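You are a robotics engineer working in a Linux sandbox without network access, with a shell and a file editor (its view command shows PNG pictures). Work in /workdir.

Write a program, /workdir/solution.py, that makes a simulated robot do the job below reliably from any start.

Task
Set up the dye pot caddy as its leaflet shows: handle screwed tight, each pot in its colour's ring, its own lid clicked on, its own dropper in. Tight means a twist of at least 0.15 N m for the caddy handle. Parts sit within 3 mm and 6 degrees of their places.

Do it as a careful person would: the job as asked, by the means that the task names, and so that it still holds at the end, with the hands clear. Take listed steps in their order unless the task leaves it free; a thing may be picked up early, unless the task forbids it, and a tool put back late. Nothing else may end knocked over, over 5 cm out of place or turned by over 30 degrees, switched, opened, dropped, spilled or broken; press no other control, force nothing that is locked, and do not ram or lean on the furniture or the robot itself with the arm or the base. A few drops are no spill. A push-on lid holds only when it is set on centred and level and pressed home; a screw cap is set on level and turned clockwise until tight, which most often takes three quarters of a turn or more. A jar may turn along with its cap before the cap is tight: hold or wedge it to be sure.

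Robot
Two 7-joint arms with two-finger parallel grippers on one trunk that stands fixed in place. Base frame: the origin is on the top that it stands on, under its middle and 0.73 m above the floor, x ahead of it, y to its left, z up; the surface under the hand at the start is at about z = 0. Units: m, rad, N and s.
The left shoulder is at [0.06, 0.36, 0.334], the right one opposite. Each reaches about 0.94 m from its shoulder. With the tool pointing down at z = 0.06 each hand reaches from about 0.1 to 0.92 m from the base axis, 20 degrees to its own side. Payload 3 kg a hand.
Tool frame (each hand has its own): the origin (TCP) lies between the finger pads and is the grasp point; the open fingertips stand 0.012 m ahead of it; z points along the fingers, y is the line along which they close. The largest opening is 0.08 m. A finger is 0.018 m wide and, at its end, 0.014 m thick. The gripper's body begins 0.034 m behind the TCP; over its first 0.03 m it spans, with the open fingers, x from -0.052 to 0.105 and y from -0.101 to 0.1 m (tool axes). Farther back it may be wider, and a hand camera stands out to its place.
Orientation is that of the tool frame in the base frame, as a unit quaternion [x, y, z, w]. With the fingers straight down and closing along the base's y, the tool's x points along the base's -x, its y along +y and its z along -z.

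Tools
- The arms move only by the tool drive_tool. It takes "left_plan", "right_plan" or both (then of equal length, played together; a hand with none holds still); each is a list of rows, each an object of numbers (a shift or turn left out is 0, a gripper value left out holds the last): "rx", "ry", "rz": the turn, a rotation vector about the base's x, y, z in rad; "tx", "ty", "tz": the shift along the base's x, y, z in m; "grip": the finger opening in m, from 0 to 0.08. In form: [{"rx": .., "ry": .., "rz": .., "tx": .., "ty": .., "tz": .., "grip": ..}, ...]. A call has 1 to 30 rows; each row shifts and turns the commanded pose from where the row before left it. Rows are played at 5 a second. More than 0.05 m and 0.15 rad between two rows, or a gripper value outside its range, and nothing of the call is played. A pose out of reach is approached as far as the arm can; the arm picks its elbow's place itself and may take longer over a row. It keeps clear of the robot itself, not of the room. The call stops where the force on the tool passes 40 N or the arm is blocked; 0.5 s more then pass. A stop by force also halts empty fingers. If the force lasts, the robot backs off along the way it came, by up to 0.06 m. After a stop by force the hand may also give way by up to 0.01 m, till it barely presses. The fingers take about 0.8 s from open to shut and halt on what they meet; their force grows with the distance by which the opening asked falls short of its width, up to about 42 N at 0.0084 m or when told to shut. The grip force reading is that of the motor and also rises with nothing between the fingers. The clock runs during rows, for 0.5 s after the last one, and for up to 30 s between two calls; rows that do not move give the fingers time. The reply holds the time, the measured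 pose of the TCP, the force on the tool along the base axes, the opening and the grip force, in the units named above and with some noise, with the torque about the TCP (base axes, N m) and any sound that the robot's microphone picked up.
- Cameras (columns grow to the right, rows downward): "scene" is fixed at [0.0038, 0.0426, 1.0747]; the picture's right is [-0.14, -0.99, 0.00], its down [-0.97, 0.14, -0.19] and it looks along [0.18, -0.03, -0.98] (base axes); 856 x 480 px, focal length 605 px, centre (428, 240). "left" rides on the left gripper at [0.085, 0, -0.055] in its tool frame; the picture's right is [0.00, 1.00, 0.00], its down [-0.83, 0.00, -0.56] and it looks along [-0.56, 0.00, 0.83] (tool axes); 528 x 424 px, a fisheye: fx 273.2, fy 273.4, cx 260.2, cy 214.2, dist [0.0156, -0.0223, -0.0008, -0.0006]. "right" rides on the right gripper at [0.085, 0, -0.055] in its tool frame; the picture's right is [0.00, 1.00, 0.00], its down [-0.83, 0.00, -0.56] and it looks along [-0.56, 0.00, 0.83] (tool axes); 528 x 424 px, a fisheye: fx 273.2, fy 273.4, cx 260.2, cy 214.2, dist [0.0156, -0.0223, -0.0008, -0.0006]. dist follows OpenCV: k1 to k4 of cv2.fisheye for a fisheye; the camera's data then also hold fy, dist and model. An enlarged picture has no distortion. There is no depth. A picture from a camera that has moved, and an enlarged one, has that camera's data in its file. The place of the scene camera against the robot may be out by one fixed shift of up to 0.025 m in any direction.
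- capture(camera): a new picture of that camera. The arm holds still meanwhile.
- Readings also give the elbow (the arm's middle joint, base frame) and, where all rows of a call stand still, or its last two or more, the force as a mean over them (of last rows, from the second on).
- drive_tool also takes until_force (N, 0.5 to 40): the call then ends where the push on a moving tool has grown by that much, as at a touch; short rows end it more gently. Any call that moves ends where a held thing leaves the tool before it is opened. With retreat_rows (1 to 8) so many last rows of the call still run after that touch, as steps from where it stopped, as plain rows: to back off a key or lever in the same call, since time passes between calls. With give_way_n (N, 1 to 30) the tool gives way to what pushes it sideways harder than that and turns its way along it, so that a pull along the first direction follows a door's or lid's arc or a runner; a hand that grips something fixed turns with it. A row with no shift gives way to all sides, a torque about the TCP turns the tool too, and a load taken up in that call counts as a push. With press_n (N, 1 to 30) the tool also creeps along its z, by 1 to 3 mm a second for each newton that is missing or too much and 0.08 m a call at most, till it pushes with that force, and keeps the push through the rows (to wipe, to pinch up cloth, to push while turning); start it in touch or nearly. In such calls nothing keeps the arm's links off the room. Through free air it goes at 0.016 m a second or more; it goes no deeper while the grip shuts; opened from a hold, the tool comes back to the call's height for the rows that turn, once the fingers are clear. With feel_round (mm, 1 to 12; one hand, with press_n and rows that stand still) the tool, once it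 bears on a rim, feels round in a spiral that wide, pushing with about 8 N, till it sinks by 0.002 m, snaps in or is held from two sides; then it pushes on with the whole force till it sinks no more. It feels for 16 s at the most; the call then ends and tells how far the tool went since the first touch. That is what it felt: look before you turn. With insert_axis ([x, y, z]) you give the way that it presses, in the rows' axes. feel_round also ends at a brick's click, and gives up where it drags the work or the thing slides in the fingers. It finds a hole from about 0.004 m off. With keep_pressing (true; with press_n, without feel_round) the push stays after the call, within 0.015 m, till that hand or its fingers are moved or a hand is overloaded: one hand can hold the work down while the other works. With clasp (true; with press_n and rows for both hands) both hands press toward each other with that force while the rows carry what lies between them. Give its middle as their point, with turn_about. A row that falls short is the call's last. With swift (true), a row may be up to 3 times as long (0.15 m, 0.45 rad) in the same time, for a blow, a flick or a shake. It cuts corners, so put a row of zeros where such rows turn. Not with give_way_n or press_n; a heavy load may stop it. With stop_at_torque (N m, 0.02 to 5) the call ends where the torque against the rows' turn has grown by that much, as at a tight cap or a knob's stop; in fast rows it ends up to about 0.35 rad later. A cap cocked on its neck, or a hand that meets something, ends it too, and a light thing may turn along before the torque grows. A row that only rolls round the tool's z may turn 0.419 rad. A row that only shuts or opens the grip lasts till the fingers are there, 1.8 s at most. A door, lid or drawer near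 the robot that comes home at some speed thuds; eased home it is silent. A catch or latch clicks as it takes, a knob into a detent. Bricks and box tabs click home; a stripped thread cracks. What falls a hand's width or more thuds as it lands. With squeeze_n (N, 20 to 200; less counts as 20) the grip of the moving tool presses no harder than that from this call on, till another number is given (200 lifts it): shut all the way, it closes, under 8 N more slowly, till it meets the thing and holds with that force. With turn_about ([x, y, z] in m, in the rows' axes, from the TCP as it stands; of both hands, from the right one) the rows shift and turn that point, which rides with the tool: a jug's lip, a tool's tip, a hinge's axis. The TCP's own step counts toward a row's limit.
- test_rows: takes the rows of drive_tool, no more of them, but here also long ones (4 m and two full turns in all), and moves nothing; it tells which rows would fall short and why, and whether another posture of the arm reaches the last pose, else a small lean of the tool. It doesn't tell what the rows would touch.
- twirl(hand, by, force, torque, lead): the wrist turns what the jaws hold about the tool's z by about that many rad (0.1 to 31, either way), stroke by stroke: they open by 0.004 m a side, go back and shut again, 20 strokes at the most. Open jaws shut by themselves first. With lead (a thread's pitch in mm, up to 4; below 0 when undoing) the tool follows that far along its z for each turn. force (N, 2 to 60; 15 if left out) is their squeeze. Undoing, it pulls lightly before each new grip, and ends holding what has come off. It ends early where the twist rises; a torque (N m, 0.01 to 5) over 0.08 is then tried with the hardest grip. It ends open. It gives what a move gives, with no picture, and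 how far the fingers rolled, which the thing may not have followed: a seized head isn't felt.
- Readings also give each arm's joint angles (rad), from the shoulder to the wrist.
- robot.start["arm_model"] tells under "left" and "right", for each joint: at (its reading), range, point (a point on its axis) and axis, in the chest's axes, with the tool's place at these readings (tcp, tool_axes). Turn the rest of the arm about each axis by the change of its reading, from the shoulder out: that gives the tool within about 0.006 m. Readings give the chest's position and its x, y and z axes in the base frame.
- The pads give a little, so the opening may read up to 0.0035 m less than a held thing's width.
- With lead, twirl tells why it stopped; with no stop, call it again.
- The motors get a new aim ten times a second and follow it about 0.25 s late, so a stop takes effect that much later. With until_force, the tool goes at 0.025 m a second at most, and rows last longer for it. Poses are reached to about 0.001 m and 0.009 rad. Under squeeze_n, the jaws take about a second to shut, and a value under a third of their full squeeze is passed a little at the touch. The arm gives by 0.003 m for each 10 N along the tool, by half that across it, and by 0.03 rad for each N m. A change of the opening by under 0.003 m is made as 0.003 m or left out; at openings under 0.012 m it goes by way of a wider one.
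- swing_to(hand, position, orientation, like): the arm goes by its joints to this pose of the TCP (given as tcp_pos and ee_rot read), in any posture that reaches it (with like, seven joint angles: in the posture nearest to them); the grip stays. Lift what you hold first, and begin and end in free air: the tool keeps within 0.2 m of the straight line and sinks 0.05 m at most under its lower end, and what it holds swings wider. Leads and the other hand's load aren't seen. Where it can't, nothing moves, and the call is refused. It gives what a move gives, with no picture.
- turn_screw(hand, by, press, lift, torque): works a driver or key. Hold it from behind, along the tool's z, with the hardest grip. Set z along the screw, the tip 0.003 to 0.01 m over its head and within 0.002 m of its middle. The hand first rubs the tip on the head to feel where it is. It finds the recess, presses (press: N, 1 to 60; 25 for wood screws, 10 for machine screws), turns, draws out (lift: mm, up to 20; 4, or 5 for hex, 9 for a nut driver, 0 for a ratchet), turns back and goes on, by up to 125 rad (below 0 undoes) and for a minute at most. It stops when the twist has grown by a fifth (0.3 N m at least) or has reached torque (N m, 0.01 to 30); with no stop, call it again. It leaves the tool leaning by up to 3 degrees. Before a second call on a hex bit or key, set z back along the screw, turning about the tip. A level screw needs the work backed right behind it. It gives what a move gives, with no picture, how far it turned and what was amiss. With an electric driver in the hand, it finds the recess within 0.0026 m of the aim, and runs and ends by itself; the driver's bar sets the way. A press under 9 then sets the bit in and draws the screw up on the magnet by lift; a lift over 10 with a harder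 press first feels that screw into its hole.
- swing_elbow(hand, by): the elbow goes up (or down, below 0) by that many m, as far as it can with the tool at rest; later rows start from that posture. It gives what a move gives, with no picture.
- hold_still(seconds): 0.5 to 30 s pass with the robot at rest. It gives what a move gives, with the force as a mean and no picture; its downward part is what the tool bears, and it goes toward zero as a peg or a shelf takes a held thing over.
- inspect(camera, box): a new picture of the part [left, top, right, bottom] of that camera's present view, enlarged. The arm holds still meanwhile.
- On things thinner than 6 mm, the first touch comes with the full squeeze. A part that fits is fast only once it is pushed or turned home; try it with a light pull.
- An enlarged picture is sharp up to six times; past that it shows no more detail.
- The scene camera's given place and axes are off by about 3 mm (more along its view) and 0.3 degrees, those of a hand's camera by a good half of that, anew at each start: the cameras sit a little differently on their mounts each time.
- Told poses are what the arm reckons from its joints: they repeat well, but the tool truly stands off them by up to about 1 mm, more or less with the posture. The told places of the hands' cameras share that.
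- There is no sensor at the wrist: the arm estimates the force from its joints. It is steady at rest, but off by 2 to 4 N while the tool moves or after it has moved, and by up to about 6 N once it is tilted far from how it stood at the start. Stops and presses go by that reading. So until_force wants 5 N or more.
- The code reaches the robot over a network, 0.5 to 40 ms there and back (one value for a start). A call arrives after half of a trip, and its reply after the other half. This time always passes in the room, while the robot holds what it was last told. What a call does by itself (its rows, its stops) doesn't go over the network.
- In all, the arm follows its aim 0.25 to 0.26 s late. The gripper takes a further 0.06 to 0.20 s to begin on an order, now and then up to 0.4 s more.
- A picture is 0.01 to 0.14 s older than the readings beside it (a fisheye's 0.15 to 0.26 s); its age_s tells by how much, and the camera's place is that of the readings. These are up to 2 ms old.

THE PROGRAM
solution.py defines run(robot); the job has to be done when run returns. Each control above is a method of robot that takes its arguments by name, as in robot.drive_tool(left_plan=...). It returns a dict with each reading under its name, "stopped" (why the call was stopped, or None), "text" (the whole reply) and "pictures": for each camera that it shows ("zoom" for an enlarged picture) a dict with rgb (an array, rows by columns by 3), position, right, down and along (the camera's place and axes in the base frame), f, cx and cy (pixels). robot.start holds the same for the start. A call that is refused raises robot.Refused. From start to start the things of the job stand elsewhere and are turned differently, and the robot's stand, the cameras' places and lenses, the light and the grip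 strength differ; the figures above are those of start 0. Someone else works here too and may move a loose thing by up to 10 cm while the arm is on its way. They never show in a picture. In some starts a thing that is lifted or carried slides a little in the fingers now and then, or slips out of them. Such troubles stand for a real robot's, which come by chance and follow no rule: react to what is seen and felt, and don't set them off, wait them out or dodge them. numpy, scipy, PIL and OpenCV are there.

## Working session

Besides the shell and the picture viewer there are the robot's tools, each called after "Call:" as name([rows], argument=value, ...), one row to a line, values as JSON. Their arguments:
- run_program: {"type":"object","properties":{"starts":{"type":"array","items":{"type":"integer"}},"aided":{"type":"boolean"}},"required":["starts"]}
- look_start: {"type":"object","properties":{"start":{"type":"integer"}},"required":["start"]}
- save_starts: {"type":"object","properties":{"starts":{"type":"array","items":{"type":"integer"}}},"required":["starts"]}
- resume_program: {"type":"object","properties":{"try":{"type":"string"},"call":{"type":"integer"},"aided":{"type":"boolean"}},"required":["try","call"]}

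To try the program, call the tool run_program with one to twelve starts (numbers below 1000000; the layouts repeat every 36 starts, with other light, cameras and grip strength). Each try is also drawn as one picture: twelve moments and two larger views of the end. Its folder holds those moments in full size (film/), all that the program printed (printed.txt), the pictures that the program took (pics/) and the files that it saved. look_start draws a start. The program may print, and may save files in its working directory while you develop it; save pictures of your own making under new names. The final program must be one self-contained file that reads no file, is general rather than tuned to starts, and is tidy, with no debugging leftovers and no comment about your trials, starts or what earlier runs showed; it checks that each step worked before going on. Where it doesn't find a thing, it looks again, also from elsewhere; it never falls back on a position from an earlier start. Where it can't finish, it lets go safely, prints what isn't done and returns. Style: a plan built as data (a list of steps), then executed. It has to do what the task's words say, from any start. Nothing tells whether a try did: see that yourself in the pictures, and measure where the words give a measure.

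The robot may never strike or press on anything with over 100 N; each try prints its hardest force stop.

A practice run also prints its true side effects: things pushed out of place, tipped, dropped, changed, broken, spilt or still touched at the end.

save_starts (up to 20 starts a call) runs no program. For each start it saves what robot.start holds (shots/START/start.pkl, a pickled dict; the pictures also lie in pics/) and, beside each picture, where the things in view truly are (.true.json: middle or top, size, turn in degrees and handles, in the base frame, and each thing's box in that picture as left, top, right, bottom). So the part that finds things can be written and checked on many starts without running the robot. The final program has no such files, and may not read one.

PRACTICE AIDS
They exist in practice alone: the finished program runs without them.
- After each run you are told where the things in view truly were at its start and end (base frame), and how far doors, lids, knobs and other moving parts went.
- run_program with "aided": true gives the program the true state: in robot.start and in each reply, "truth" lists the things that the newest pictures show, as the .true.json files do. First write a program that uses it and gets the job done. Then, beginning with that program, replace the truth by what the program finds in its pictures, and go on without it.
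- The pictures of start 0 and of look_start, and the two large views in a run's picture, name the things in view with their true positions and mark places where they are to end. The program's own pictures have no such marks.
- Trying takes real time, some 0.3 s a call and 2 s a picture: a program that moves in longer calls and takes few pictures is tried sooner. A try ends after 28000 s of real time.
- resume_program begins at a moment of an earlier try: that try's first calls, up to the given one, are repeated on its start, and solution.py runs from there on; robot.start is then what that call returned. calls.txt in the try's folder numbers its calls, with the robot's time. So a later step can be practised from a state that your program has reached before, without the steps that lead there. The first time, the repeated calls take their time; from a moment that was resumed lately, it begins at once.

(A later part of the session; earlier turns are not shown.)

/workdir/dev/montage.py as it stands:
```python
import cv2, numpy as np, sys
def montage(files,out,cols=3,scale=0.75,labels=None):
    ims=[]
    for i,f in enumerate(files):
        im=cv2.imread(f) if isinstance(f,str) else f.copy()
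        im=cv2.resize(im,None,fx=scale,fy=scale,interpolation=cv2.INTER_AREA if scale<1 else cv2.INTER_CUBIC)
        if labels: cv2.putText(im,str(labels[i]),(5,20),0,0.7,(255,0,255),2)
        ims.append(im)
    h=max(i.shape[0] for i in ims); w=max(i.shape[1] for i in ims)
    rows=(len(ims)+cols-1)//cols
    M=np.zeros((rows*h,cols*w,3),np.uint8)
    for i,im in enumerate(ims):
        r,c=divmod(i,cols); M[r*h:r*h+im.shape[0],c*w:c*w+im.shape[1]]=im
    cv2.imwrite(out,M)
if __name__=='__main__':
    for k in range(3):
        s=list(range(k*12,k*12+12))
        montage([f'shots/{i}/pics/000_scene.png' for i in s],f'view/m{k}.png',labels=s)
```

```bash
cd /workdir; sed -n 290,560p dev/parts/70_job.py; cat dev/parts/80_plan.py; cat dev/tail_drop.py
```

```text
    def next_move(self, part):
        """The part to take next on this part's way home, the stances for it, and the spots where it is put down."""
        options = self.ways_to(part, [self.world.place_of(part)], part.spec.steepest)
        if options:
            return part, options, []
        spots = [] if part.spec.tube else self.free_spots(part)
        options = self.ways_to(part, spots, 70 * DEG)
        if options:
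            return part, options, spots
        middle = placed(part.pose, UP * part.spec.height / 2) * [1, 1, 0]
        if part.lying:
            turned = [spot @ pose_of(0, about_z(yaw)) @ shifted(part.pose, -middle)
                      for spot in spots for yaw in YAWS[::6]]
            places = self.onward(part, turned, spots, 70 * DEG)
            options = self.ways_to(part, places)
            if options:
                return part, options, places
        others = [one for one in self.world.parts if one.kind in ('pot', 'lid') and one is not part and not one.home
                  and one.pose is not None and length(one.pose[:3, 3] - middle) < .18]
        for other in sorted(others, key=lambda one: length(one.pose[:3, 3] - middle) - one.spec.height):
            spots = self.free_spots(other, middle)
            options = self.ways_to(other, spots, 70 * DEG)
            if options:
                return other, options, spots
        self.failed.clear()
        raise Blocked(f'the {part} cannot be taken so that it fits its place')

    # Handling

    def reach(self, part, stance):
        """Bring the open fingers from the look-out round a part. Tells whether it lies as was thought."""
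        def path():
            moved, point = part.pose @ np.linalg.inv(planned), stance.path[-1, :3, 3]
            return pose_of(placed(moved, point), about_z(heading(moved[:, 0]))) @ pose_of(-point) @ stance.path

        arms, planned = self.arms, part.pose
        if self.look_at(part, either_way=True) > .015:
            return False
        self.fresh, self.way_out = False, path()[0]
        self.glide(path()[2], .001)
        for _ in range(2):
            if arms.miss(self.hand, path()[-1]) > .003:
                arms.feel(self.hand, path()[-1], 9)
        if arms.miss(self.hand, path()[-1]) > .003:
            raise Trouble(f'the fingers met something on the way to the {part}')
        if self.look_at(part) > .008:
            return False
        self.glide(path()[-1], .0015)
        return True

    def take(self, part, options):
        """Try to pick a part up."""
        stance = self.take_stance(options)
        if stance is None:
            return
        self.check_surroundings()
        self.failed.append(stance)
        if self.reach(part, stance):
            pose = np.linalg.inv(self.tool) @ part.pose
            self.arms.grip(self.hand, 0, squeeze_n=part.spec.squeeze)
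            if abs(self.arms.gap(self.hand) - stance.grasp.width) > .004:
                raise Trouble(f'the fingers did not close on the {part}')
            pose[1, 3] -= placed(pose, UP * np.linalg.inv(pose)[2, 3])[1]
            self.hold, part.pose = Hold(part, stance.grasp, pose, part.pose), None
        self.failed.pop()
        self.back_out()
        if self.hold:
            self.look_in_hand()

    def tool_for(self, place):
        """The tool's pose, turned no more than needed, that sets the held part on a place."""
        now = self.tool @ self.hold.pose
        across = np.cross(now[:3, 2], place[:3, 2])
        turn = turn_by(across / np.sinc(np.arctan2(length(across), now[:3, 2] @ place[:3, 2]) / np.pi))
        return pose_of(place[:3, 3], turn @ now[:3, :3]) @ np.linalg.inv(self.hold.pose)

    def height_over(self, place):
        return (self.tool @ self.hold.pose)[2, 3] - place[2, 3]

    def lower(self, place, entry):
        """Bring the held part over a place, then down by feel; entry is how high over it the first touch can be."""
        self.fresh, self.way_out = False, shifted(self.tool_for(place), UP * self.height_over(place))
        self.glide(self.way_out, .006)
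        if self.hold.part.spec.tube:    # its pale tip stands out best just above the colour of the lid
            self.glide(shifted(self.tool_for(place), UP * (entry + .014)))
            self.look_in_hand()
        self.glide(shifted(self.tool_for(place), UP * (entry + .009)), .0008)
        self.arms.feel(self.hand, shifted(self.tool_for(place), UP * -.006), 7)
        self.check_hold()

    def let_go(self):
        """Open the fingers and draw them off the part."""
        self.hold = None
        self.arms.ease(self.hand)
        self.way_out = way_off(self.tool)
        self.arms.grip(self.hand, self.opening)
        self.back_out()

    def put_down(self, places):
        """Set the held part on one of these places on the table."""
        part = self.hold.part
        for place in places:
            if self.take_stance(self.placing(self.hand, self.hold, place)):
                self.check_surroundings()
                self.look_in_hand()
                self.lower(place, BLOCK_TOP if part.spec.tube and not lies(place) else .002)
                if self.height_over(place) > .004:
                    self.arms.feel(self.hand, shifted(self.tool_for(place), UP * -.006), 10)
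                if self.height_over(place) < .012:
                    part.pose = place
                    return self.let_go()
                self.back_out()
        raise Blocked(f'there is no room to put the {part} down')

    def put_back(self):
        self.fresh = True
        part = self.hold.part
        self.put_down([self.hold.origin] + ([] if part.spec.tube else self.free_spots(part)))

    def fetch(self, part):
        """Get a part into a hand that can bring it home, by way of free spots where that is needed."""
        for _ in range(12):
            if part.pose is None:
                raise Trouble(f'the {part} is not in sight')
            taken, options, spots = self.next_move(part)
            self.take(taken, options)
            if self.hold and not spots:
                return
            if self.hold:
                self.put_down(spots)
                self.failed.clear()
        raise Blocked(f'the {part} cannot be taken so that it fits its place')

    def seat(self, part, place, feel_round):
        """Push the held part home and tell whether it is: by its depth, or by the click of a lid."""
        def home():
            self.check_hold()
            if part.kind == 'lid':
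                return (any('snap' in sound for sound in self.arms.heard)
                        or self.arms.push(self.hand) > 22 and self.height_over(place) < .001)
            return self.height_over(place) < min(depth / 2, .007)

        depth = part.spec.entry - part.spec.seat
        self.arms.heard.clear()
        self.lower(place, depth)
        if part.spec.tube and self.height_over(place) > depth - .02:
            return False
        pushes = (18, 27) if part.kind == 'lid' else (7,)
        for force in pushes:
            if not home():
                self.arms.press(self.hand, force)
        if feel_round and not part.spec.tube and not home():
            self.arms.press(self.hand, pushes[0], feel_round=4)
        return home()

    def free_turn(self, room, way):
        """How far the wrist can turn the tool, clockwise (way = -1) or back (way = 1)."""
        sign = way if self.hand == 'left' else -way
        joints = self.arms.joints(self.hand) + np.outer(np.arange(.1, 5, .1) * sign, np.eye(7)[6])
        free = (room.of_arm(joints) > .008) & (joints[:, 6] > LOWEST[6] + .3) & (joints[:, 6] < HIGHEST[6] - .3)
        return .1 * np.cumprod(free).sum()

    def stroke(self, knob, angle, step):
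        """Grip the knob, press on it and turn it clockwise. Tells whether the twist ended the turn."""
        arms, spec = self.arms, self.world.handle.spec
        self.glide(tool_pose(knob, heading(self.tool[:, 1]) - np.pi / 2, 0), .001)
        arms.grip(self.hand, 0, squeeze_n=spec.squeeze)
        if abs(arms.gap(self.hand) - spec.width) > .004:
            raise Trouble('the fingers did not close on the handle')
        arms.press(self.hand, 12)
        before = arms.joints(self.hand)
        stopped = arms.roll(self.hand, -angle, step, press_n=12, stop_at_torque=TWIST)
        self.turned += abs(arms.joints(self.hand) - before)[6]
        arms.ease(self.hand)
        return 'torque' in (stopped or '')

    # The steps

    def start(self):
        self.raise_hands()
        self.survey()

    def fit_part(self, part):
        if part.home:
            return
        if not self.hold:
            self.fetch(part)
        for attempt in range(3):
            if not self.take_stance(self.placing(self.hand, self.hold, self.world.place_of(part))):
                raise Blocked(f'the arm cannot bring the {part} to its place')
            self.check_surroundings()
            self.look_in_hand()
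            if self.seat(part, self.look_at_place(part), feel_round=attempt > 0):
                part.home = True
                self.failed.clear()
                self.let_go()
                if part.kind != 'handle':
                    self.check_home(part)
                return
            self.back_out()
        raise Trouble(f'the {part} does not go home')

    def tighten(self):
        """Screw the handle down, stroke by stroke, till two strokes running end at the full twist."""
        arms, handle = self.arms, self.world.handle
        self.fit_part(handle)
        handle.pose = self.world.place_of(handle)
        grasp = grasps(handle)[0]
        stance = self.take_stance([replace(one, cost=one.cost + .3 * (hand != self.hand), grasp=grasp)
                                   for hand in HANDS for one in self.picking(handle, hand, grasp)])
        if not stance:
            raise Blocked('no arm reaches the handle on the caddy')
        self.look_at_caddy()
        knob = placed(self.world.place_of(handle), UP * (handle.spec.grip - .003))
        self.way_out = pose_of(knob + UP * APPROACH, stance.path[-1, :3, :3])
        self.glide(shifted(self.way_out, UP * -.04), .001)
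        arms.feel(self.hand, shifted(self.way_out, UP * -APPROACH), 9)
        room, tight, early = self.room(self.hand, .05, [handle]), 0, 0
        while tight < 2:
            arms.grip(self.hand, .05)
            if not tight:
                arms.roll(self.hand, self.free_turn(room, 1), .4)
            self.way_out = shifted(self.tool, UP * APPROACH)
            if self.turned > 2 * THREAD:
                handle.home, self.turned = False, 0.
                raise Trouble('the handle turns and turns without getting tight')
            left = THREAD - 1.5 - self.turned
            angle, step = (1., .06) if tight else (left, .25) if left > .5 else (2.8, .1)
            tight = tight + 1 if self.stroke(knob, min(angle, self.free_turn(room, -1), 4.5), step) else 0
            if tight == 2 and self.turned < THREAD / 2 and early < 2:       # cocked on its thread: undo it
                arms.roll(self.hand, min(self.turned + .5, self.free_turn(room, 1)), .2)
                tight, early, self.turned = 0, early + 1, 0.
        arms.grip(self.hand, .05)
        self.way_out = shifted(self.tool, UP * APPROACH)
        self.back_out()
        self.look_at_caddy()

    def withdraw(self):
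        """Back out of wherever the hand is, and empty it."""
        if not self.hold:
            self.arms.grip(self.hand, max(self.arms.gap(self.hand), self.opening))
        self.back_out()
        if self.hold:
            self.put_back()

    def recover(self, thorough):
        self.withdraw()
        self.survey(thorough)

    def finish(self):
        self.withdraw()
        for hand in (self.hand, other_than(self.hand)):
            self.travel(hand, PARKED)


# ---------------------------------------------------------------------------------------- the plan

@dataclass(eq=False)
class Step:
    stage: int          # the stages are taken in their order; within one, the order is free
    words: str
    action: object
    failures: int = 0
    done: bool = False


def plan_for(job):
    """The leaflet's steps."""
    world = job.world
    plan = [Step(0, 'look over the table', job.start),
            Step(1, 'stand the handle on its stud', partial(job.fit_part, world.handle)),
            Step(2, 'screw the handle tight', job.tighten)]
    for stage, kind, words in ((3, 'pot', 'set the {} in its ring'), (4, 'lid', 'click the {} on'),
                               (5, 'dropper', 'put the {} in')):
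        plan += [Step(stage, words.format(part), partial(job.fit_part, part))
                 for part in world.parts if part.kind == kind]
    return plan


def execute(job, plan):
    """Take the steps till all are done or one keeps failing. After trouble, everything is looked at anew."""
    upset = False
    while not all(step.done for step in plan):
        step = min((step for step in plan if not step.done), key=lambda step: (step.stage, step.failures))
        if step.failures == ATTEMPTS:
            return
        try:
            if upset and step.stage:
                job.recover(thorough=step.failures > 1)
            step.action()
            step.done, upset = True, False
        except Trouble as trouble:
            print(f'{step.words}: {trouble}')
            step.failures, upset = step.failures + 1, True


def run(robot):
    job = Job(robot)
    plan = plan_for(job)
    execute(job, plan)
    try:
        job.finish()
    except Trouble as trouble:
        print('The hands are not parked:', trouble)
    for step in plan:
        if not step.done:
            print('NOT DONE:', step.words)
    if all(step.done for step in plan):
        print('The caddy is set up.')


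# ---- debug harness (not part of the final program)
import time as _time, traceback as _tb, pickle as _pk
np.set_printoptions(precision=4, suppress=True, linewidth=200)
_L = open('log.txt', 'w'); _S = {'n': 0, 'truth': [], 'job': None}
def _log(*a):
    job = _S['job']; sc = _S.pop('scores', None)
    print('%4d %6.1f' % (_S['n'], job.arms.now['time'] if job else 0), *a, *(['score', *sc] if sc else []), file=_L, flush=True)
def _true(kind, point):
    name = {'handle': 'caddy handle', 'pot': 'dye pot', 'lid': 'pot lid', 'dropper': 'dropper', 'caddy': 'pot caddy'}[kind]
    c = [t for t in _S['truth'] if t['name'] == name]
    if not c: return ''
    t = min(c, key=lambda t: length(np.array(t['centre']) - point))
    return 'ERR %s tilt %s' % (((point - t['centre']) * 1e3).round(1), t.get('tilt')) + (' yaw %s' % t.get('yaw') if kind == 'caddy' else '')
def _mid(part, pose): return placed(pose, UP * part.spec.height / 2)
_call = Arms.call
def _c(self, name, **k):
    try: r = _call(self, name, **k)
    except Trouble as e:
        _log('   REFUSED', str(e)[:200]); raise
    _S['n'] += 1
    if r.get('truth'): _S['truth'] = r['truth']
    h = k.get('hand') or k.get('camera') or ('left' if 'left_plan' in k else 'right')
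    o = {a: b for a, b in k.items() if not a.endswith('_plan') and a not in ('hand', 'position', 'orientation', 'like', 'camera', 'insert_axis')}
    if name in ('drive_tool', 'swing_to', 'twirl'):
        rows = k.get(h + '_plan', [])
        d = np.sum([[x.get(a, 0) for a in ('tx', 'ty', 'tz', 'rx', 'ry', 'rz')] for x in rows], 0) if rows else ''
        _log('   ', name[:5], h[0], d if name != 'swing_to' else 'dq %.2f' % np.abs(self.joints(h) - k['like']).max(), o or '', '-> p', self.tool(h)[:3, 3], 'F', np.round(r[h + '_force'], 0),
             'gap', r[h + '_finger_gap'], 'STOP: ' + r['stopped'] if r['stopped'] else '', 'HEARD ' + str(r['heard']) if r.get('heard') else '',
             'tq %s' % r[h + '_wrist_torque'] if 'stop_at_torque' in k else '')
    elif name != 'hold_still': _log('   ', name, h[0], o or '', 'SHORT ' + r[h + ' hand would fall short'] if r.get(h + ' hand would fall short') else '')
    return r
Arms.call = _c
def _wrap(name, before=None, after=None):
    f = getattr(Job, name)
    def g(self, *a, **k):
        _S['job'] = self; t0 = _time.process_time()
        if before: _log(name, before(self, *a))
        try: r = f(self, *a, **k)
        except Trouble as e:
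            if not getattr(e, 'seen', 0): _log(name, 'TROUBLE', e)
            e.seen = 1; raise
        if after: _log(name, after(self, r, *a), 'cpu %.1f' % (_time.process_time() - t0) if _time.process_time() - t0 > 4 else '')
        return r
    setattr(Job, name, g)
def _state(job):
    W = job.world
    return {'parts': [(p.pose, p.home) for p in W.parts], 'caddy': W.caddy, 'leaflet': W.leaflet, 'block': W.block, 'others': list(W.others), 'hand': job.hand, 'turned': job.turned}
def _world(job):
    W = job.world
    _pk.dump(_state(job), open('world%03d.pkl' % _S['n'], 'wb'))
    return ' '.join('%s:%s' % (p.colour[0] + p.kind[0].upper(), 'H' if p.home else None if p.pose is None else str(_mid(p, p.pose)[:2].round(3)) + 'L' * int(p.lying)) for p in W.parts) + ' caddy %s %.1f' % (W.caddy[:2, 3], heading(W.caddy[:, 0]) / DEG)
def _tilt(T): return 'yaw %.0f tilt %.0f roll %.0f' % (heading(T[:, 1]) / DEG - 90, np.arctan2(T[2, 0], -T[2, 2]) / DEG, np.arcsin(T[2, 1]) / DEG)
def _inhand(s):
    d = s.hold.pose; o = _S['ih']; g = UP * s.hold.part.spec.grip
    return 'by %s swing %.1f lean %.1f %s' % ((placed(d - o, g) * 1e3).round(1), (np.arctan2(d[0, 2], -d[2, 2]) - np.arctan2(o[0, 2], -o[2, 2])) / DEG, lean_of(s.tool @ d) / DEG, _true(s.hold.part.kind, _mid(s.hold.part, s.tool @ d)))
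_wrap('start'); _wrap('finish', lambda s: '==========')
_wrap('survey', None, lambda s, r, *a: _world(s))
_wrap('fit_part', lambda s, p: (_world(s), '========== %s' % p)[1], lambda s, r, p: 'done')
_wrap('tighten', lambda s: '==========', lambda s, r: 'turned %.1f' % s.turned)
_wrap('recover', lambda s, *a: '!!!!!!')
_wrap('check_surroundings'); _wrap('travel'); _wrap('glide')
_wrap('take', lambda s, p, o: '%s %d options' % (p, len(o)), lambda s, r, p, o: bool(s.hold))
_wrap('put_down', lambda s, p: p[0][:3, 3] if p else None)
_wrap('take_stance', None, lambda s, r, o: '%s %s cost %.2f q %s' % (r.hand, _tilt(r.path[-1]), r.cost, r.joints.round(2)) if r else 'NONE of %d' % len(o))
_wrap('look_at', None, lambda s, r, p, *a: '%s moved %.1f %s' % (p, r * 1e3, _true(p.kind, _mid(p, p.pose))))
_wrap('look_in_hand', None, lambda s, r: _inhand(s))
_lih = Job.look_in_hand
def _lih2(s): _S['ih'] = s.hold.pose; return _lih(s)
Job.look_in_hand = _lih2
_wrap('look_at_caddy', None, lambda s, r, *a: '%s %.1f %s' % (s.world.caddy[:3, 3], heading(s.world.caddy[:, 0]) / DEG, _true('caddy', s.world.caddy[:3, 3] + [0, 0, .019])))
_wrap('check_home', None, lambda s, r, p: '%s' % (_true(p.kind, _mid(p, s.world.place_of(p)))))
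_wrap('seat', None, lambda s, r, p, place: '%s height %.1f mm, off %s' % (r, s.height_over(place) * 1e3, (((s.tool @ s.hold.pose)[:2, 3] - place[:2, 3]) * 1e3).round(1)))
_run = run
def run(robot):
    try: _run(robot)
    except Exception:
        _log(_tb.format_exc()); print(_tb.format_exc()[-600:])
    _log('END cpu %.0f' % _time.process_time())
_P = []; _picture = Arms.picture
def _pic(self, hand, of=None):
    p = _picture(self, hand, of); job = _S['job']; W = job.world
    by = [f.name for f in _tb.extract_stack() if f.name in ('look_closely', 'look_round', 'check_surroundings', 'look_at', 'look_in_hand', 'look_at_caddy', 'check_home')][-1]
    _P.append(dict(_state(job), n=_S['n'], hand=hand, tool=p.tool, gap=p.gap, white=self.cameras[hand][1], eye=self.cameras[hand][2], by=by,
                   held=W.parts.index(job.hold.part) if job.hold else None, in_hand=job.hold and job.hold.pose, truth=_S['truth']))
    _pk.dump(_P, open('pics.pkl', 'wb'))
    return p
Arms.picture = _pic
_agreement = agreement
def agreement(picture, model, pose, slack):
    r = _agreement(picture, model, pose, slack)
    if picture.dist is None: _S.setdefault('scores', []).append('%.2f' % r)
    return r

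# ---- scripted drops
import json as _json
_D = {'plan': None, 'drops': []}
class Dropped(Trouble): pass
def _drop(job, velocity, phase):
    part, pose = job.hold.part, job.tool @ job.hold.pose
    row = dict(zip(('tx', 'ty', 'tz'), map(float, np.array(velocity) * .2)))
    opening = min(job.hold.grasp.width + .012, .08)
    job.hold = None; _D['plan'] = None
    job.arms.drive(job.hand, [dict(row, grip=opening), row, {}, {}])
    job.arms.call('hold_still', seconds=2.5)
    _D['last'] = dict(part=job.world.parts.index(part), name=str(part), pose=pose, phase=phase, n=_S['n'])
    _log('DROP', part, phase, pose[:3, 3])
    raise Dropped('dropped')
_swing = Arms.swing
def _sw(self, hand, joints):
    job = _S['job']
    if job.hold and hand == job.hand and _D['plan'] and _D['plan'][0] == 'swing':
        a = self.joints(hand); pts = link_poses(hand, np.linspace(a, joints, 21))[6][:, :3, 3]; way = length(np.diff(pts, axis=0)).sum()
        if way > .05:
            k = int(_D['plan'][1] * 17) + 1
            _swing(self, hand, a + (joints - a) * k / 20)
            v = (pts[k + 1] - pts[k]) * [1, 1, 0]
            _drop(job, v / (length(v) + 1e-9) * .08, 'swing')
    _swing(self, hand, joints)
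Arms.swing = _sw
_lower = Job.lower
def _lo(self, place, entry):
    if _D['plan']:
        h = entry + .01 + (self.height_over(place) - entry - .01) * _D['plan'][1]
        self.way_out = self.tool; self.glide(shifted(self.tool_for(place), UP * h), .006)
        _drop(self, [0, 0, 0], 'lower')
    _lower(self, place, entry)
Job.lower = _lo
_lih3 = Job.look_in_hand
def _l3(self):
    if _D['plan'] and _D['plan'][0] == 'lift':
        self.glide(shifted(self.tool, -UP * .05 * _D['plan'][1]), .006); _drop(self, [0, 0, .05], 'lift')
    _lih3(self)
Job.look_in_hand = _l3
def look_closely(self, point):
    pictures = []
    box = point + np.array(list(itertools.product((-.06, .06), repeat=3))) * [1, 1, .5]
    for yaws in np.reshape(np.arange(12) * 30 * DEG, (4, 3)):
        for hand, yaw in itertools.product((self.hand, other_than(self.hand)), yaws):
            tool = tool_pose(point * [1, 1, 0] + [-.07 * np.cos(yaw), -.07 * np.sin(yaw), .22], yaw, 0)
            room = self.room(hand, .08); found = [q for q in easy_postures(room, tool) if room.of_arm(q)[0] > .02]
            if found:
                with suppress(Blocked):
                    self.use(hand); self.arms.grip(hand, .08); self.travel(hand, found[0])
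                    pictures.append(self.arms.picture(hand, box)); break
    return pictures
_NAME = {'handle': 'caddy handle', 'pot': 'dye pot', 'lid': 'pot lid', 'dropper': 'dropper'}
def _try_drop(job, part, rnd):
    _D['plan'] = (rnd.choice(['lift', 'swing', 'lower'], p=[.15, .6, .25]), rnd.random()); _D['last'] = None
    try: job.fit_part(part)
    except Trouble as e: _log('trouble', e)
    _D['plan'] = None
    job.withdraw(); d = _D['last']
    if not d: return
    W = job.world; keep = list(W.others)
    W.others.append(solid(d['pose'][:2, 3], .09, radius=.1))
    n0 = len(_P); job.look_round(VIEWS); n1 = len(_P); job.look_round(MORE_VIEWS); n2 = len(_P)
    known = [_mid(p, W.place_of(p) if p.home else p.pose) for p in W.parts if p.kind == part.kind and (p.home or p.pose is not None)] + [np.array(x['true']['centre']) for x in _D['drops'] if x['true'] and W.parts[x['part']].kind == part.kind != 'handle']
    c = [t for m in _P[n0:] for t in m['truth'] if t['name'] == _NAME[part.kind] and all(length(np.array(t['centre']) - k) > .008 for k in known)]
    t = min(c, key=lambda t: length((np.array(t['centre']) - d['pose'][:3, 3])[:2]), default=None)
    W.others = keep
    if t:
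        W.others.append(solid(t['centre'], t['centre'][2] + .04, radius=.035 if part.kind in ('pot', 'lid') else .06))
        look_closely(job, np.array(t['centre']))
    d.update(true=t, pics=(n0, n1, n2, len(_P))); _D['drops'].append(d); _pk.dump(_D['drops'], open('drops.pkl', 'wb'))
    rel = t and (np.linalg.inv(W.caddy) @ [*t['centre'], 1])[:3]
    print('DROP %s %s z%.2f ->' % (part, d['phase'], d['pose'][2, 3]), t and 'moved %.2f z %.3f tilt %d %s' % (length((t['centre'] - d['pose'][:3, 3])[:2]), t['centre'][2], t['tilt'], 'board %.3f %.3f' % tuple(rel[:2]) if np.abs(rel[:2]).max() < .13 else ''))
    job.fresh = True
    return keep
def _run(robot):
    job = Job(robot); job.start(); W = job.world
    rnd = np.random.default_rng(int(robot.start['pictures']['scene']['rgb'].astype(int).sum()))
    keep = _try_drop(job, W.handle, rnd)
    job.survey()
    first = rnd.choice(['pot', 'lid', 'dropper'], p=[.3, .4, .3]); on = False
    for part in W.parts:
        on = on or part.kind == first
        if part.pose is None: continue
        try:
            if on: _try_drop(job, part, rnd)
            else: job.fit_part(part)
        except Trouble as e:
            _log('trouble', e)
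            try: job.withdraw()
            except Trouble: job.hold = None
            job.fresh = True
```

```bash
cd /workdir; dev/build.sh dev/tail.py; wc -l solution.py; python -c "import numpy; print(numpy.__version__)"; cat dev/build.sh dev/sum.sh dev/ed.py; cat dev/strays.py
```

```text
1934 solution.py
1934 solution.py
2.3.5
#!/bin/bash
# usage: dev/build.sh [tail files]
cd /workdir; cat dev/parts/*.py "$@" > solution.py; python -m py_compile solution.py && wc -l solution.py
#!/bin/bash
# anomalies of tries
for r in "$@"; do echo "== $r $(tail -1 $r/log.txt)"
grep -E 'seat False|TROUBLE|REFUSED|NONE|SHORT|thud|put_down|tighten turned|Traceback|take False|look_in_hand by.*(-|[ \[])([3-9]|[1-9][0-9])\.[0-9]*[] ].*swing' $r/log.txt | sed -E 's/ +/ /g; s/height //; s/swing_to was refused: //; s/; nothing moved//; s/SHORT row ([0-9]) \(row [0-9]: the arm would/SHORT\1/; s/; no clear.*//; s/^ ?([0-9]+) [0-9.]+ /\1 /' | cut -c1-${W:-110} | tr '\n' '|'; echo; done
def sub(p,a,b,new):
    s=open(p).read(); i=s.index(a); j=s.index(b,i) if b else len(s); open(p,'w').write(s[:i]+new+s[j:])
def rep(p,a,new):
    s=open(p).read(); assert a in s,(p,a); open(p,'w').write(s.replace(a,new))
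H,T,V,W,B,M,J,P=['/workdir/dev/parts/%s.py'%n for n in('10_head','20_things','30_vision','40_world','50_body','60_motion','70_job','80_plan')]
import sys,time; sys.path.insert(0,'/workdir/dev')
from off import *
np.set_printoptions(precision=3,suppress=True,linewidth=200)
S=load()
def cases(runs):
    for R in runs:
        t=Try(S,R.split('/')[-1]); ns=sorted(t.meta)
        try: drops=pickle.load(open(t.R+'/drops.pkl','rb'))
        except FileNotFoundError: continue
        first=pickle.load(open(sorted(glob.glob(t.R+'/world*.pkl'))[0],'rb'))['others']; t.poses={}
        for d in drops:
            a,b,c,e=d['pics']; W=t.world(ns[a]); part=W.parts[d['part']]; W.strangers=list(first); W.others=list(first)
            for k,p in t.poses.items():
                if W.parts[k].pose is None and not W.parts[k].home and W.parts[k] is not part: W.parts[k].pose=p
            lost=[p for p in W.parts if p is not part and p.colour==part.colour and p.pose is None and not p.home]
            if d['true']: yield t,d,W,part,ns[a:b],ns[b:c],ns[c:e],not lost
def err(part,pose,true):
    if pose is None: return 'NONE'
    return 'err %s tilt %3.0f/%3d'%(((S.placed(pose,S.UP*part.spec.height/2)-true['centre'])*1e3).round(0),S.lean_of(pose)/S.DEG,true['tilt'])
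if __name__=='__main__':
    for t,d,W,part,A,B,C,clean in cases(sys.argv[1:]):
        pics=[t.pic(n) for n in A]; pts=list(W.whereabouts(pics,part)); close=[t.pic(n) for n in C]
        tc=np.array(d['true']['centre']); k=np.argmin(S.length(pts-tc)); pt=pts[k] if S.length(pts[k]-tc)<.07 else part.middle(W.place_of(part)) if S.length(part.middle(W.place_of(part))-tc)<.07 else tc
        t0=time.time(); w,p2=W.trace(pics+close,part,pt)
        t.poses[d['part']]=p2
        print(t.R[-2:],'%-14s'%part,'' if clean else '*','z%.3f'%tc[2],(S.length(pts-tc)*1e3).astype(int),len(C),err(part,p2,d['true']),'%.2f'%w,' '.join('%d/%d'%(a*100,b*100) for a,b in W.debug),'%.0fs'%(time.time()-t0),flush=True)
        pickle.dump(t.poses,open(t.R+'/traced.pkl','wb'))
```

Call:
run_program(starts=[312,315,316,318,319,320,321])

```text
start 312: the program ran to its end; ended at 680 s after 483 calls; force stops 0; side effects: none; picture: runs/030_start312/film.png
truly, at the start (base frame, m): pot caddy middle [0.199, -0.037, 0.019], turned -96.0 degrees; dye pot middle [0.259, -0.244, 0.029], turned 5.0 degrees; dropper middle [0.452, 0.2, 0.058], turned -73.0 degrees; dye pot middle [0.446, 0.428, 0.029], turned 158.0 degrees; dropper middle [0.422, 0.289, 0.058], turned -73.0 degrees; dye pot middle [0.374, -0.159, 0.029], turned -172.0 degrees; dropper middle [0.466, 0.153, 0.058], turned -73.0 degrees; dye pot middle [0.297, 0.377, 0.029], turned -179.0 degrees; dropper middle [0.436, 0.247, 0.058], turned -73.0 degrees; caddy handle middle [0.428, -0.034, 0.02], turned -120.0 degrees; pot lid middle [0.562, 0.32, 0.011], turned 78.0 degrees; pot lid middle [0.373, -0.338, 0.011], turned 140.0 degrees; pot lid middle [0.241, 0.141, 0.011], turned -159.0 degrees; dye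 pot caddy leaflet middle [0.616, -0.016, 0.133], turned -89.0 degrees; dropper block middle [0.443, 0.222, 0.02], turned -73.0 degrees; white two-by-three brick middle [0.353, 0.651, 0.012], turned 88.0 degrees
truly, at the end (base frame, m): pot caddy middle [0.199, -0.036, 0.019], turned -95.0 degrees; dye pot middle [0.259, 0.013, 0.037], turned -60.0 degrees; dropper middle [0.258, 0.013, 0.072], turned 5.0 degrees; dye pot middle [0.248, -0.096, 0.037], turned 102.0 degrees; dropper middle [0.249, -0.096, 0.072], turned -112.0 degrees; dye pot middle [0.149, 0.023, 0.037], turned 146.0 degrees; dropper middle [0.149, 0.024, 0.072], turned -130.0 degrees; dye pot middle [0.14, -0.087, 0.037], turned 102.0 degrees; dropper middle [0.14, -0.087, 0.072], turned -100.0 degrees; caddy handle middle [0.199, -0.036, 0.091], turned -87.0 degrees; pot lid middle [0.259, 0.013, 0.068], turned -84.0 degrees; pot lid middle [0.248, -0.096, 0.068], turned 47.0 degrees; pot lid middle [0.149, 0.023, 0.068], turned -58.0 degrees; pot lid middle [0.14, -0.087, 0.068], turned -26.0 degrees
put the yellow dropper in: the yellow dropper slipped out of the fingers
The caddy is set up.

start 315: the program ran to its end; ended at 680 s after 491 calls; force stops 0; side effects: none; picture: runs/030_start315/film.png
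truly, at the start (base frame, m): pot caddy middle [0.378, -0.116, 0.019], turned -98.0 degrees; dye pot middle [0.303, -0.278, 0.029], turned 12.0 degrees; dropper middle [0.458, 0.164, 0.058], turned -103.0 degrees; dye pot middle [0.328, 0.161, 0.029], turned 19.0 degrees; dropper middle [0.478, 0.256, 0.058], turned -103.0 degrees; dye pot middle [0.344, 0.078, 0.029], turned -88.0 degrees; dropper middle [0.448, 0.117, 0.058], turned -103.0 degrees; dye pot middle [0.313, 0.26, 0.029], turned -137.0 degrees; dropper middle [0.469, 0.212, 0.058], turned -103.0 degrees; caddy handle middle [0.163, -0.189, 0.02], turned 20.0 degrees; pot lid middle [0.212, -0.006, 0.011], turned -94.0 degrees; pot lid middle [0.411, -0.305, 0.011], turned 146.0 degrees; pot lid middle [0.186, 0.204, 0.011], turned -15.0 degrees; pot lid middle [0.2, -0.106, 0.011], turned -1.0 degrees; dye pot caddy leaflet middle [0.625, -0.097, 0.133], turned -90.0 degrees; dropper block middle [0.462, 0.188, 0.02], turned -103.0 degrees
truly, at the end (base frame, m): pot caddy middle [0.377, -0.114, 0.019], turned -97.0 degrees; dye pot middle [0.439, -0.066, 0.037], turned -1.0 degrees; dropper middle [0.44, -0.067, 0.072], turned -20.0 degrees; dye pot middle [0.425, -0.175, 0.037], turned 50.0 degrees; dropper middle [0.425, -0.175, 0.072], turned 145.0 degrees; dye pot middle [0.33, -0.053, 0.037], turned -65.0 degrees; dropper middle [0.331, -0.053, 0.072], turned -4.0 degrees; dye pot middle [0.317, -0.162, 0.037], turned 149.0 degrees; dropper middle [0.317, -0.162, 0.072], turned -80.0 degrees; caddy handle middle [0.377, -0.114, 0.091], turned -20.0 degrees; pot lid middle [0.439, -0.066, 0.068], turned -33.0 degrees; pot lid middle [0.425, -0.175, 0.068], turned 94.0 degrees; pot lid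 middle [0.33, -0.053, 0.068], turned -172.0 degrees; pot lid middle [0.317, -0.162, 0.068], turned -67.0 degrees
set the red pot in its ring: the red pot slipped out of the fingers
The caddy is set up.

start 316: the program ran to its end; ended at 663 s after 477 calls; force stops 0; side effects: none; picture: runs/030_start316/film.png
truly, at the start (base frame, m): pot caddy middle [0.352, -0.086, 0.019], turned -92.0 degrees; dye pot middle [0.444, -0.367, 0.029], turned 38.0 degrees; dropper middle [0.455, 0.156, 0.058], turned -90.0 degrees; dye pot middle [0.342, 0.228, 0.029], turned -2.0 degrees; dropper middle [0.453, 0.251, 0.058], turned -90.0 degrees; dye pot middle [0.451, -0.254, 0.029], turned -20.0 degrees; dropper middle [0.455, 0.108, 0.058], turned -90.0 degrees; dye pot middle [0.533, 0.129, 0.029], turned -53.0 degrees; dropper middle [0.454, 0.206, 0.058], turned -90.0 degrees; caddy handle middle [0.297, -0.279, 0.02], turned 179.0 degrees; pot lid middle [0.186, 0.217, 0.011], turned 103.0 degrees; pot lid middle [0.269, -0.36, 0.011], turned 29.0 degrees; pot lid middle [0.298, 0.111, 0.011], turned 68.0 degrees; pot lid middle [0.193, -0.172, 0.011], turned -93.0 degrees; dye pot caddy leaflet middle [0.623, -0.176, 0.133], turned -90.0 degrees; dropper block middle [0.453, 0.18, 0.02], turned -90.0 degrees
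truly, at the end (base frame, m): pot caddy middle [0.351, -0.086, 0.019], turned -92.0 degrees; dye pot middle [0.407, -0.033, 0.037], turned 89.0 degrees; dropper middle [0.407, -0.033, 0.072], turned -151.0 degrees; dye pot middle [0.403, -0.143, 0.037], turned 111.0 degrees; dropper middle [0.402, -0.143, 0.072], turned 171.0 degrees; dye pot middle [0.298, -0.03, 0.037], turned 77.0 degrees; dropper middle [0.298, -0.03, 0.072], turned -166.0 degrees; dye pot middle [0.294, -0.14, 0.037], turned -121.0 degrees; dropper middle [0.294, -0.14, 0.072], turned -84.0 degrees; caddy handle middle [0.351, -0.086, 0.091], turned 173.0 degrees; pot lid middle [0.407, -0.033, 0.068], turned 147.0 degrees; pot lid middle [0.403, -0.143, 0.068], turned -33.0 degrees; pot lid middle [0.298, -0.03, 0.068], turned -157.0 degrees; pot lid middle [0.294, -0.14, 0.068], turned 34.0 degrees
The caddy is set up.

start 318: the program ran to its end; ended at 776 s after 542 calls; force stops 0; side effects: none; picture: runs/030_start318/film.png
truly, at the start (base frame, m): pot caddy middle [0.346, 0.095, 0.019], turned -93.0 degrees; dye pot middle [0.211, -0.125, 0.029], turned 76.0 degrees; dropper middle [0.449, 0.338, 0.058], turned -87.0 degrees; dye pot middle [0.224, 0.384, 0.029], turned 48.0 degrees; dropper middle [0.442, 0.433, 0.058], turned -87.0 degrees; dye pot middle [0.294, -0.109, 0.029], turned -2.0 degrees; dropper middle [0.451, 0.29, 0.058], turned -87.0 degrees; dye pot middle [0.196, 0.213, 0.029], turned -171.0 degrees; dropper middle [0.445, 0.388, 0.058], turned -87.0 degrees; caddy handle middle [0.401, -0.196, 0.02], turned -55.0 degrees; pot lid middle [0.339, 0.255, 0.011], turned 111.0 degrees; pot lid middle [0.125, -0.195, 0.011], turned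 -60.0 degrees; pot lid middle [0.334, 0.349, 0.011], turned -10.0 degrees; pot lid middle [0.429, -0.077, 0.011], turned 171.0 degrees; dye pot caddy leaflet middle [0.605, 0.076, 0.133], turned -88.0 degrees; dropper block middle [0.446, 0.362, 0.02], turned -87.0 degrees
truly, at the end (base frame, m): pot caddy middle [0.346, 0.095, 0.019], turned -92.0 degrees; dye pot middle [0.404, 0.148, 0.037], turned 58.0 degrees; dropper middle [0.404, 0.148, 0.072], turned -15.0 degrees; dye pot middle [0.399, 0.037, 0.037], turned 47.0 degrees; dropper middle [0.399, 0.036, 0.072], turned -97.0 degrees; dropper middle [0.294, 0.153, 0.072], turned -29.0 degrees; dye pot middle [0.29, 0.041, 0.037], turned 156.0 degrees; dropper middle [0.29, 0.041, 0.072], turned -148.0 degrees; caddy handle middle [0.346, 0.095, 0.091], turned 24.0 degrees; pot lid middle [0.404, 0.148, 0.068], turned 55.0 degrees; pot lid middle [0.399, 0.037, 0.068], turned -100.0 degrees; pot lid middle [0.294, 0.152, 0.068], turned -65.0 degrees; pot lid middle [0.29, 0.041, 0.068], turned 133.0 degrees
stand the handle on its stud: the handle slipped out of the fingers
click the blue lid on: the blue lid is not where it was
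The caddy is set up.

start 319: the program ran to its end; ended at 805 s after 577 calls; force stops 0; side effects: none; picture: runs/030_start319/film.png
truly, at the start (base frame, m): pot caddy middle [0.378, -0.039, 0.019], turned -73.0 degrees; dye pot middle [0.128, -0.076, 0.029], turned -163.0 degrees; dropper middle [0.465, 0.178, 0.058], turned -98.0 degrees; dye pot middle [0.548, 0.357, 0.029], turned -27.0 degrees; dropper middle [0.477, 0.272, 0.058], turned -98.0 degrees; dye pot middle [0.189, -0.283, 0.029], turned 178.0 degrees; dropper middle [0.458, 0.13, 0.058], turned -98.0 degrees; dye pot middle [0.446, 0.391, 0.029], turned -173.0 degrees; dropper middle [0.471, 0.227, 0.058], turned -98.0 degrees; caddy handle middle [0.524, -0.331, 0.02], turned 46.0 degrees; pot lid middle [0.236, 0.146, 0.011], turned -106.0 degrees; pot lid middle [0.322, -0.26, 0.011], turned 26.0 degrees; pot lid middle [0.212, 0.365, 0.011], turned -83.0 degrees; pot lid middle [0.284, -0.362, 0.011], turned 2.0 degrees; dye pot caddy leaflet middle [0.624, -0.01, 0.133], turned -90.0 degrees; dropper block middle [0.467, 0.202, 0.02], turned -98.0 degrees
truly, at the end (base frame, m): pot caddy middle [0.377, -0.039, 0.019], turned -72.0 degrees; dye pot middle [0.413, 0.03, 0.037], turned -109.0 degrees; dropper middle [0.413, 0.03, 0.072], turned 48.0 degrees; dye pot middle [0.447, -0.074, 0.037], turned -84.0 degrees; dropper middle [0.447, -0.074, 0.072], turned 100.0 degrees; dropper middle [0.307, -0.004, 0.072], turned -133.0 degrees; dye pot middle [0.342, -0.11, 0.037], turned 145.0 degrees; dropper middle [0.342, -0.109, 0.072], turned -87.0 degrees; caddy handle middle [0.377, -0.039, 0.091], turned 69.0 degrees; pot lid middle [0.413, 0.03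, 0.068], turned -34.0 degrees; pot lid middle [0.447, -0.074, 0.068], turned -8.0 degrees; pot lid middle [0.307, -0.005, 0.068], turned 125.0 degrees; pot lid middle [0.342, -0.11, 0.068], turned -152.0 degrees
stand the handle on its stud: the handle slipped out of the fingers
set the green pot in its ring: the fingers met something on the way to the green pot
The caddy is set up.

start 320: the program ran to its end; ended at 617 s after 456 calls; force stops 0; side effects: none; picture: runs/030_start320/film.png
truly, at the start (base frame, m): pot caddy middle [0.374, 0.109, 0.019], turned 57.0 degrees; dye pot middle [0.402, -0.291, 0.029], turned 27.0 degrees; dropper middle [0.447, 0.372, 0.058], turned -105.0 degrees; dye pot middle [0.356, 0.343, 0.029], turned -95.0 degrees; dropper middle [0.471, 0.463, 0.058], turned -105.0 degrees; dye pot middle [0.415, -0.088, 0.029], turned 43.0 degrees; dropper middle [0.435, 0.325, 0.058], turned -105.0 degrees; dye pot middle [0.076, 0.127, 0.029], turned -14.0 degrees; dropper middle [0.46, 0.42, 0.058], turned -105.0 degrees; caddy handle middle [0.204, -0.035, 0.02], turned -89.0 degrees; pot lid middle [0.303, 0.497, 0.011], turned -47.0 degrees; pot lid middle [0.236, -0.265, 0.011], turned 122.0 degrees; pot lid middle [0.222, 0.335, 0.011], turned -68.0 degrees; pot lid middle [0.309, -0.094, 0.011], turned -132.0 degrees; dye pot caddy leaflet middle [0.624, 0.063, 0.133], turned -90.0 degrees; dropper block middle [0.452, 0.395, 0.02], turned -105.0 degrees
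truly, at the end (base frame, m): pot caddy middle [0.373, 0.109, 0.019], turned 59.0 degrees; dye pot middle [0.298, 0.089, 0.037], turned 138.0 degrees; dropper middle [0.298, 0.088, 0.072], turned -144.0 degrees; dye pot middle [0.354, 0.183, 0.037], turned 139.0 degrees; dropper middle [0.354, 0.183, 0.072], turned -129.0 degrees; dye pot middle [0.392, 0.033, 0.037], turned 26.0 degrees; dropper middle [0.392, 0.032, 0.072], turned -92.0 degrees; dye pot middle [0.448, 0.126, 0.037], turned -9.0 degrees; dropper middle [0.448, 0.126, 0.072], turned 133.0 degrees; caddy handle middle [0.373, 0.109, 0.091], turned 14.0 degrees; pot lid middle [0.298, 0.089, 0.068], turned 171.0 degrees; pot lid middle [0.354, 0.183, 0.068], turned 130.0 degrees; pot lid middle [0.392, 0.033, 0.068], turned -78.0 degrees; pot lid middle [0.448, 0.126, 0.068], turned -165.0 degrees
The caddy is set up.

start 321: the program ran to its end; ended at 731 s after 525 calls; force stops 0; side effects: none; picture: runs/030_start321/film.png
truly, at the start (base frame, m): pot caddy middle [0.363, 0.092, 0.019], turned -92.0 degrees; dye pot middle [0.335, -0.189, 0.029], turned 140.0 degrees; dropper middle [0.467, 0.349, 0.058], turned -92.0 degrees; dye pot middle [0.313, 0.262, 0.029], turned -93.0 degrees; dropper middle [0.469, 0.443, 0.058], turned -92.0 degrees; dye pot middle [0.538, -0.193, 0.029], turned 160.0 degrees; dropper middle [0.465, 0.301, 0.058], turned -92.0 degrees; dye pot middle [0.364, 0.354, 0.029], turned 91.0 degrees; dropper middle [0.468, 0.398, 0.058], turned -92.0 degrees; caddy handle middle [0.145, -0.096, 0.02], turned -151.0 degrees; pot lid middle [0.191, 0.103, 0.011], turned 130.0 degrees; pot lid middle [0.169, -0.218, 0.011], turned 61.0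 degrees; pot lid middle [0.269, 0.415, 0.011], turned -129.0 degrees; pot lid middle [0.262, -0.076, 0.011], turned -92.0 degrees; dye pot caddy leaflet middle [0.615, 0.092, 0.133], turned -90.0 degrees; dropper block middle [0.466, 0.373, 0.02], turned -92.0 degrees
truly, at the end (base frame, m): pot caddy middle [0.363, 0.092, 0.019], turned -91.0 degrees; dye pot middle [0.419, 0.147, 0.037], turned 125.0 degrees; dropper middle [0.42, 0.147, 0.072], turned -11.0 degrees; dye pot middle [0.417, 0.036, 0.037], turned -131.0 degrees; dropper middle [0.417, 0.036, 0.072], turned 109.0 degrees; dye pot middle [0.309, 0.149, 0.037], turned 52.0 degrees; dropper middle [0.309, 0.149, 0.072], turned -50.0 degrees; dye pot middle [0.307, 0.039, 0.037], turned 127.0 degrees; dropper middle [0.307, 0.04, 0.072], turned -71.0 degrees; caddy handle middle [0.363, 0.092, 0.091], turned -136.0 degrees; pot lid middle [0.419, 0.147, 0.068], turned -163.0 degrees; pot lid middle [0.417, 0.036, 0.068], turned 16.0 degrees; pot lid middle [0.309, 0.149, 0.068], turned 102.0 degrees; pot lid middle [0.307, 0.039, 0.068], turned 140.0 degrees
stand the handle on its stud: the handle slipped out of the fingers
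The caddy is set up.
```

```bash
cd /workdir; W=130 dev/sum.sh runs/030_*; for r in runs/030_start318 runs/030_start319 runs/030_start321; do grep -n -B3 -A1 'STOP: the held' $r/log.txt | cut -c1-220; done; ls runs/030_start318 | head -50 | tr '\n' ' '; cat dev/off.py
```

```text
== runs/030_start312  482  679.6 END cpu 92
44 put_down [ 0.4 -0.0179 0. ]|44 REFUSED it found no way there|125 tighten turned 18.9 |371 glide TROUBLE the yellow dropper slipped out of the fingers|
== runs/030_start315  490  679.9 END cpu 104
40 put_down [ 0.32 -0.4159 0. ]|40 REFUSED it found no way there|129 tighten turned 17.4 |144 travel TROUBLE the red pot slipped out of the fingers|
== runs/030_start316  477  663.3 END cpu 73
45 put_down [ 0.5 -0.4991 0. ]|45 take_stance NONE of 0 |45 take_stance NONE of 0 |134 tighten turned 17.6 |185 seat False 14.6 mm, off [1.2 0. ] |372 travel TROUBLE the arm does not take the posture asked for|376 travel TROUBLE the arm does not take the posture asked for|
== runs/030_start318  541  775.9 END cpu 108
41 put_down [ 0.38 -0.2296 0. ]|41 REFUSED it found no way there|44 travel TROUBLE the handle slipped out of the fingers|86 put_down [ 0.38 -0.2296 0. ]|113 look_in_hand by [-0.2 0.2 3.1] swing 0.3 lean 0.3 score 0.61 0.62 0.63 0.32 0.22 0.20 0.18 0.37 0.42 0.53 0.29 0.42 0.25 0.42 |177 tighten turned 18.1 |379 look_at TROUBLE the blue lid is not where it was score 0.16|
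== runs/030_start319  577  805.3 END cpu 102
41 look_in_hand by [ 0.1 -0.4 -3.4] swing 0.3 lean 92.3 score 0.80 0.32 0.30 0.08 0.05 0.04 0.03 0.87|41 put_down [0.32 0.2683 0. ]|68 travel TROUBLE the handle slipped out of the fingers|113 put_down [0.3834 0.2898 0.0212]|134 put_down [0.32 0.2683 0. ]|218 tighten turned 18.8 |275 test_rows l SHORT row 3, 4, 5 (row 3: the arm would meet the robot's body; short by 0.006 m and 0.0 rad|284 take TROUBLE the fingers met something on the way to the green pot|
== runs/030_start320  455  616.8 END cpu 75
46 put_down [ 0.54 -0.2786 0. ]|46 take_stance NONE of 0 |46 REFUSED it found no way there|138 tighten turned 19.0 |
== runs/030_start321  525  731.4 END cpu 98
41 put_down [ 0.4984 -0.2555 0.0202]|66 put_down [ 0.44 -0.2881 0. ]|66 take_stance NONE of 0 |74 drive l [-0.0075 -0.0694 0. -0.001 0.0011 -0. ] -> p [ 0.4204 -0.1082 0.1954] F [-5. -2. 1.] gap 0.0 STOP: stopped in row 5 (le|74 glide TROUBLE the handle slipped out of the fingers|114 put_down [ 0.42 -0.2881 0. ]|114 take_stance NONE of 0 |208 tighten turned 17.7 |
calls.txt film film.png log.txt pics pics.pkl printed.txt solution.py world031.pkl world072.pkl world119.pkl world177.pkl world208.pkl world236.pkl world262.pkl world287.pkl world313.pkl world342.pkl world370.pkl world408.pkl world431.pkl world457.pkl world483.pkl world512.pkl # offline helpers: load parts as one module + survey pictures
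import glob, json, sys, types, cv2, numpy as np
sys.path.insert(0,'/workdir/dev')
from layouts import things
from montage import montage
def load(upto='99'):
    m=types.ModuleType('sol'); sys.modules['sol']=m
    src=''.join(open(f).read() for f in sorted(glob.glob('/workdir/dev/parts/*.py')) if f.split('/')[-1][:2]<=upto)
    open('/tmp/sol_src.py','w').write(src); exec(compile(src,'/tmp/sol_src.py','exec'),m.__dict__); return m
def raw(f):
    d=json.load(open(f[:-4]+'.json')); d['rgb']=cv2.imread(f)[...,::-1].copy(); return d
CAMAX=np.array([[0,1,0],[-.8255,0,-.5644],[-.5644,0,.8255]])
def tool_of(S,d):
    A=np.array([d['right'],d['down'],d['along']]); R=A.T@CAMAX; return S.pose_of(np.array(d['position'])-R@[.085,0,-.055],R)
def picture(S,f,hand=None,gap=.08,**k):
    hand=hand or ('left' if 'left' in f.split('/')[-1] else 'right'); d=raw(f)
    p=S.Picture(d,S.white_of(raw('/'.join(f.split('/')[:-1])+f'/000_{hand}.png')['rgb']),tool_of(S,d),gap,**k); p.rgb=d['rgb']; return p
SURV=(0,1,3,7,9,10,11,13,15,19,21,29)
def survey(S,s): return [picture(S,f) for f in sorted(glob.glob(f'/workdir/runs/013_start{s}/pics/*.png')) if '000_' not in f]
def draw(S,p,items,scale=1):
    im=cv2.resize(p.rgb[...,::-1].copy(),None,fx=scale,fy=scale,interpolation=cv2.INTER_CUBIC)
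    for model,pose in items:
        for c,X,N in S.outline(p,model,pose):
            for u in p.project(X): cv2.circle(im,tuple(np.int32(((u+.5)*scale-.5)*16)),int(16*max(.6,.4*scale)),(255,0,255),-1,cv2.LINE_AA,4)
    return im
def calibrated(S,f,hand=None,gap=.08):
    hand=hand or ('left' if 'left' in f.split('/')[-1] else 'right')
    return picture(S,f,hand,gap,mount=S.mount_of(picture(S,'/'.join(f.split('/')[:-1])+f'/000_{hand}.png')))
def survey(S,s): return [calibrated(S,f) for f in sorted(glob.glob(f'/workdir/runs/013_start{s}/pics/*.png')) if '000_' not in f]
import pickle
class Try:
    """pictures of a try by the call number of log.txt, with the world as it was known then"""
    def __init__(s,S,R):
        s.S=S; s.R=R=glob.glob(f'/workdir/runs/{R}*')[0]; meta=pickle.load(open(R+'/pics.pkl','rb'))
        files=[f for f in sorted(glob.glob(R+'/pics/*.png'),key=lambda f:int(f.split('/')[-1].split('_')[0])) if '/000_' not in f]
        s.meta={m['n']:dict(m,file=f) for m,f in zip(meta,files)}
        for h in ('left','right'):
            ms=[m for m in s.meta.values() if m['hand']==h]
            if ms and np.abs(ms[0]['eye']).max()<.02:
                d=json.load(open(ms[0]['file'][:-4]+'.json')); mount=S.placed(np.linalg.inv(ms[0]['tool']),d['position'])+ms[0]['eye']
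                for m in ms: m['old']=S.placed(np.linalg.inv(m['tool']),json.load(open(m['file'][:-4]+'.json'))['position'])+m['eye']; m['eye']=mount
    def pic(s,n,old=False):
        m=s.meta[n]; d=raw(m['file']); p=s.S.Picture(d,m['white'],m['tool'],m['gap'],m['old' if old else 'eye']); p.rgb=d['rgb']; return p
    def world(s,n):
        m=s.meta[n]; W=s.S.World()
        for p,(pose,home) in zip(W.parts,m['parts']): p.pose,p.home=pose,home
        W.caddy,W.leaflet,W.block,W.others=m['caddy'],m['leaflet'],m['block'],m['others']; return W
```

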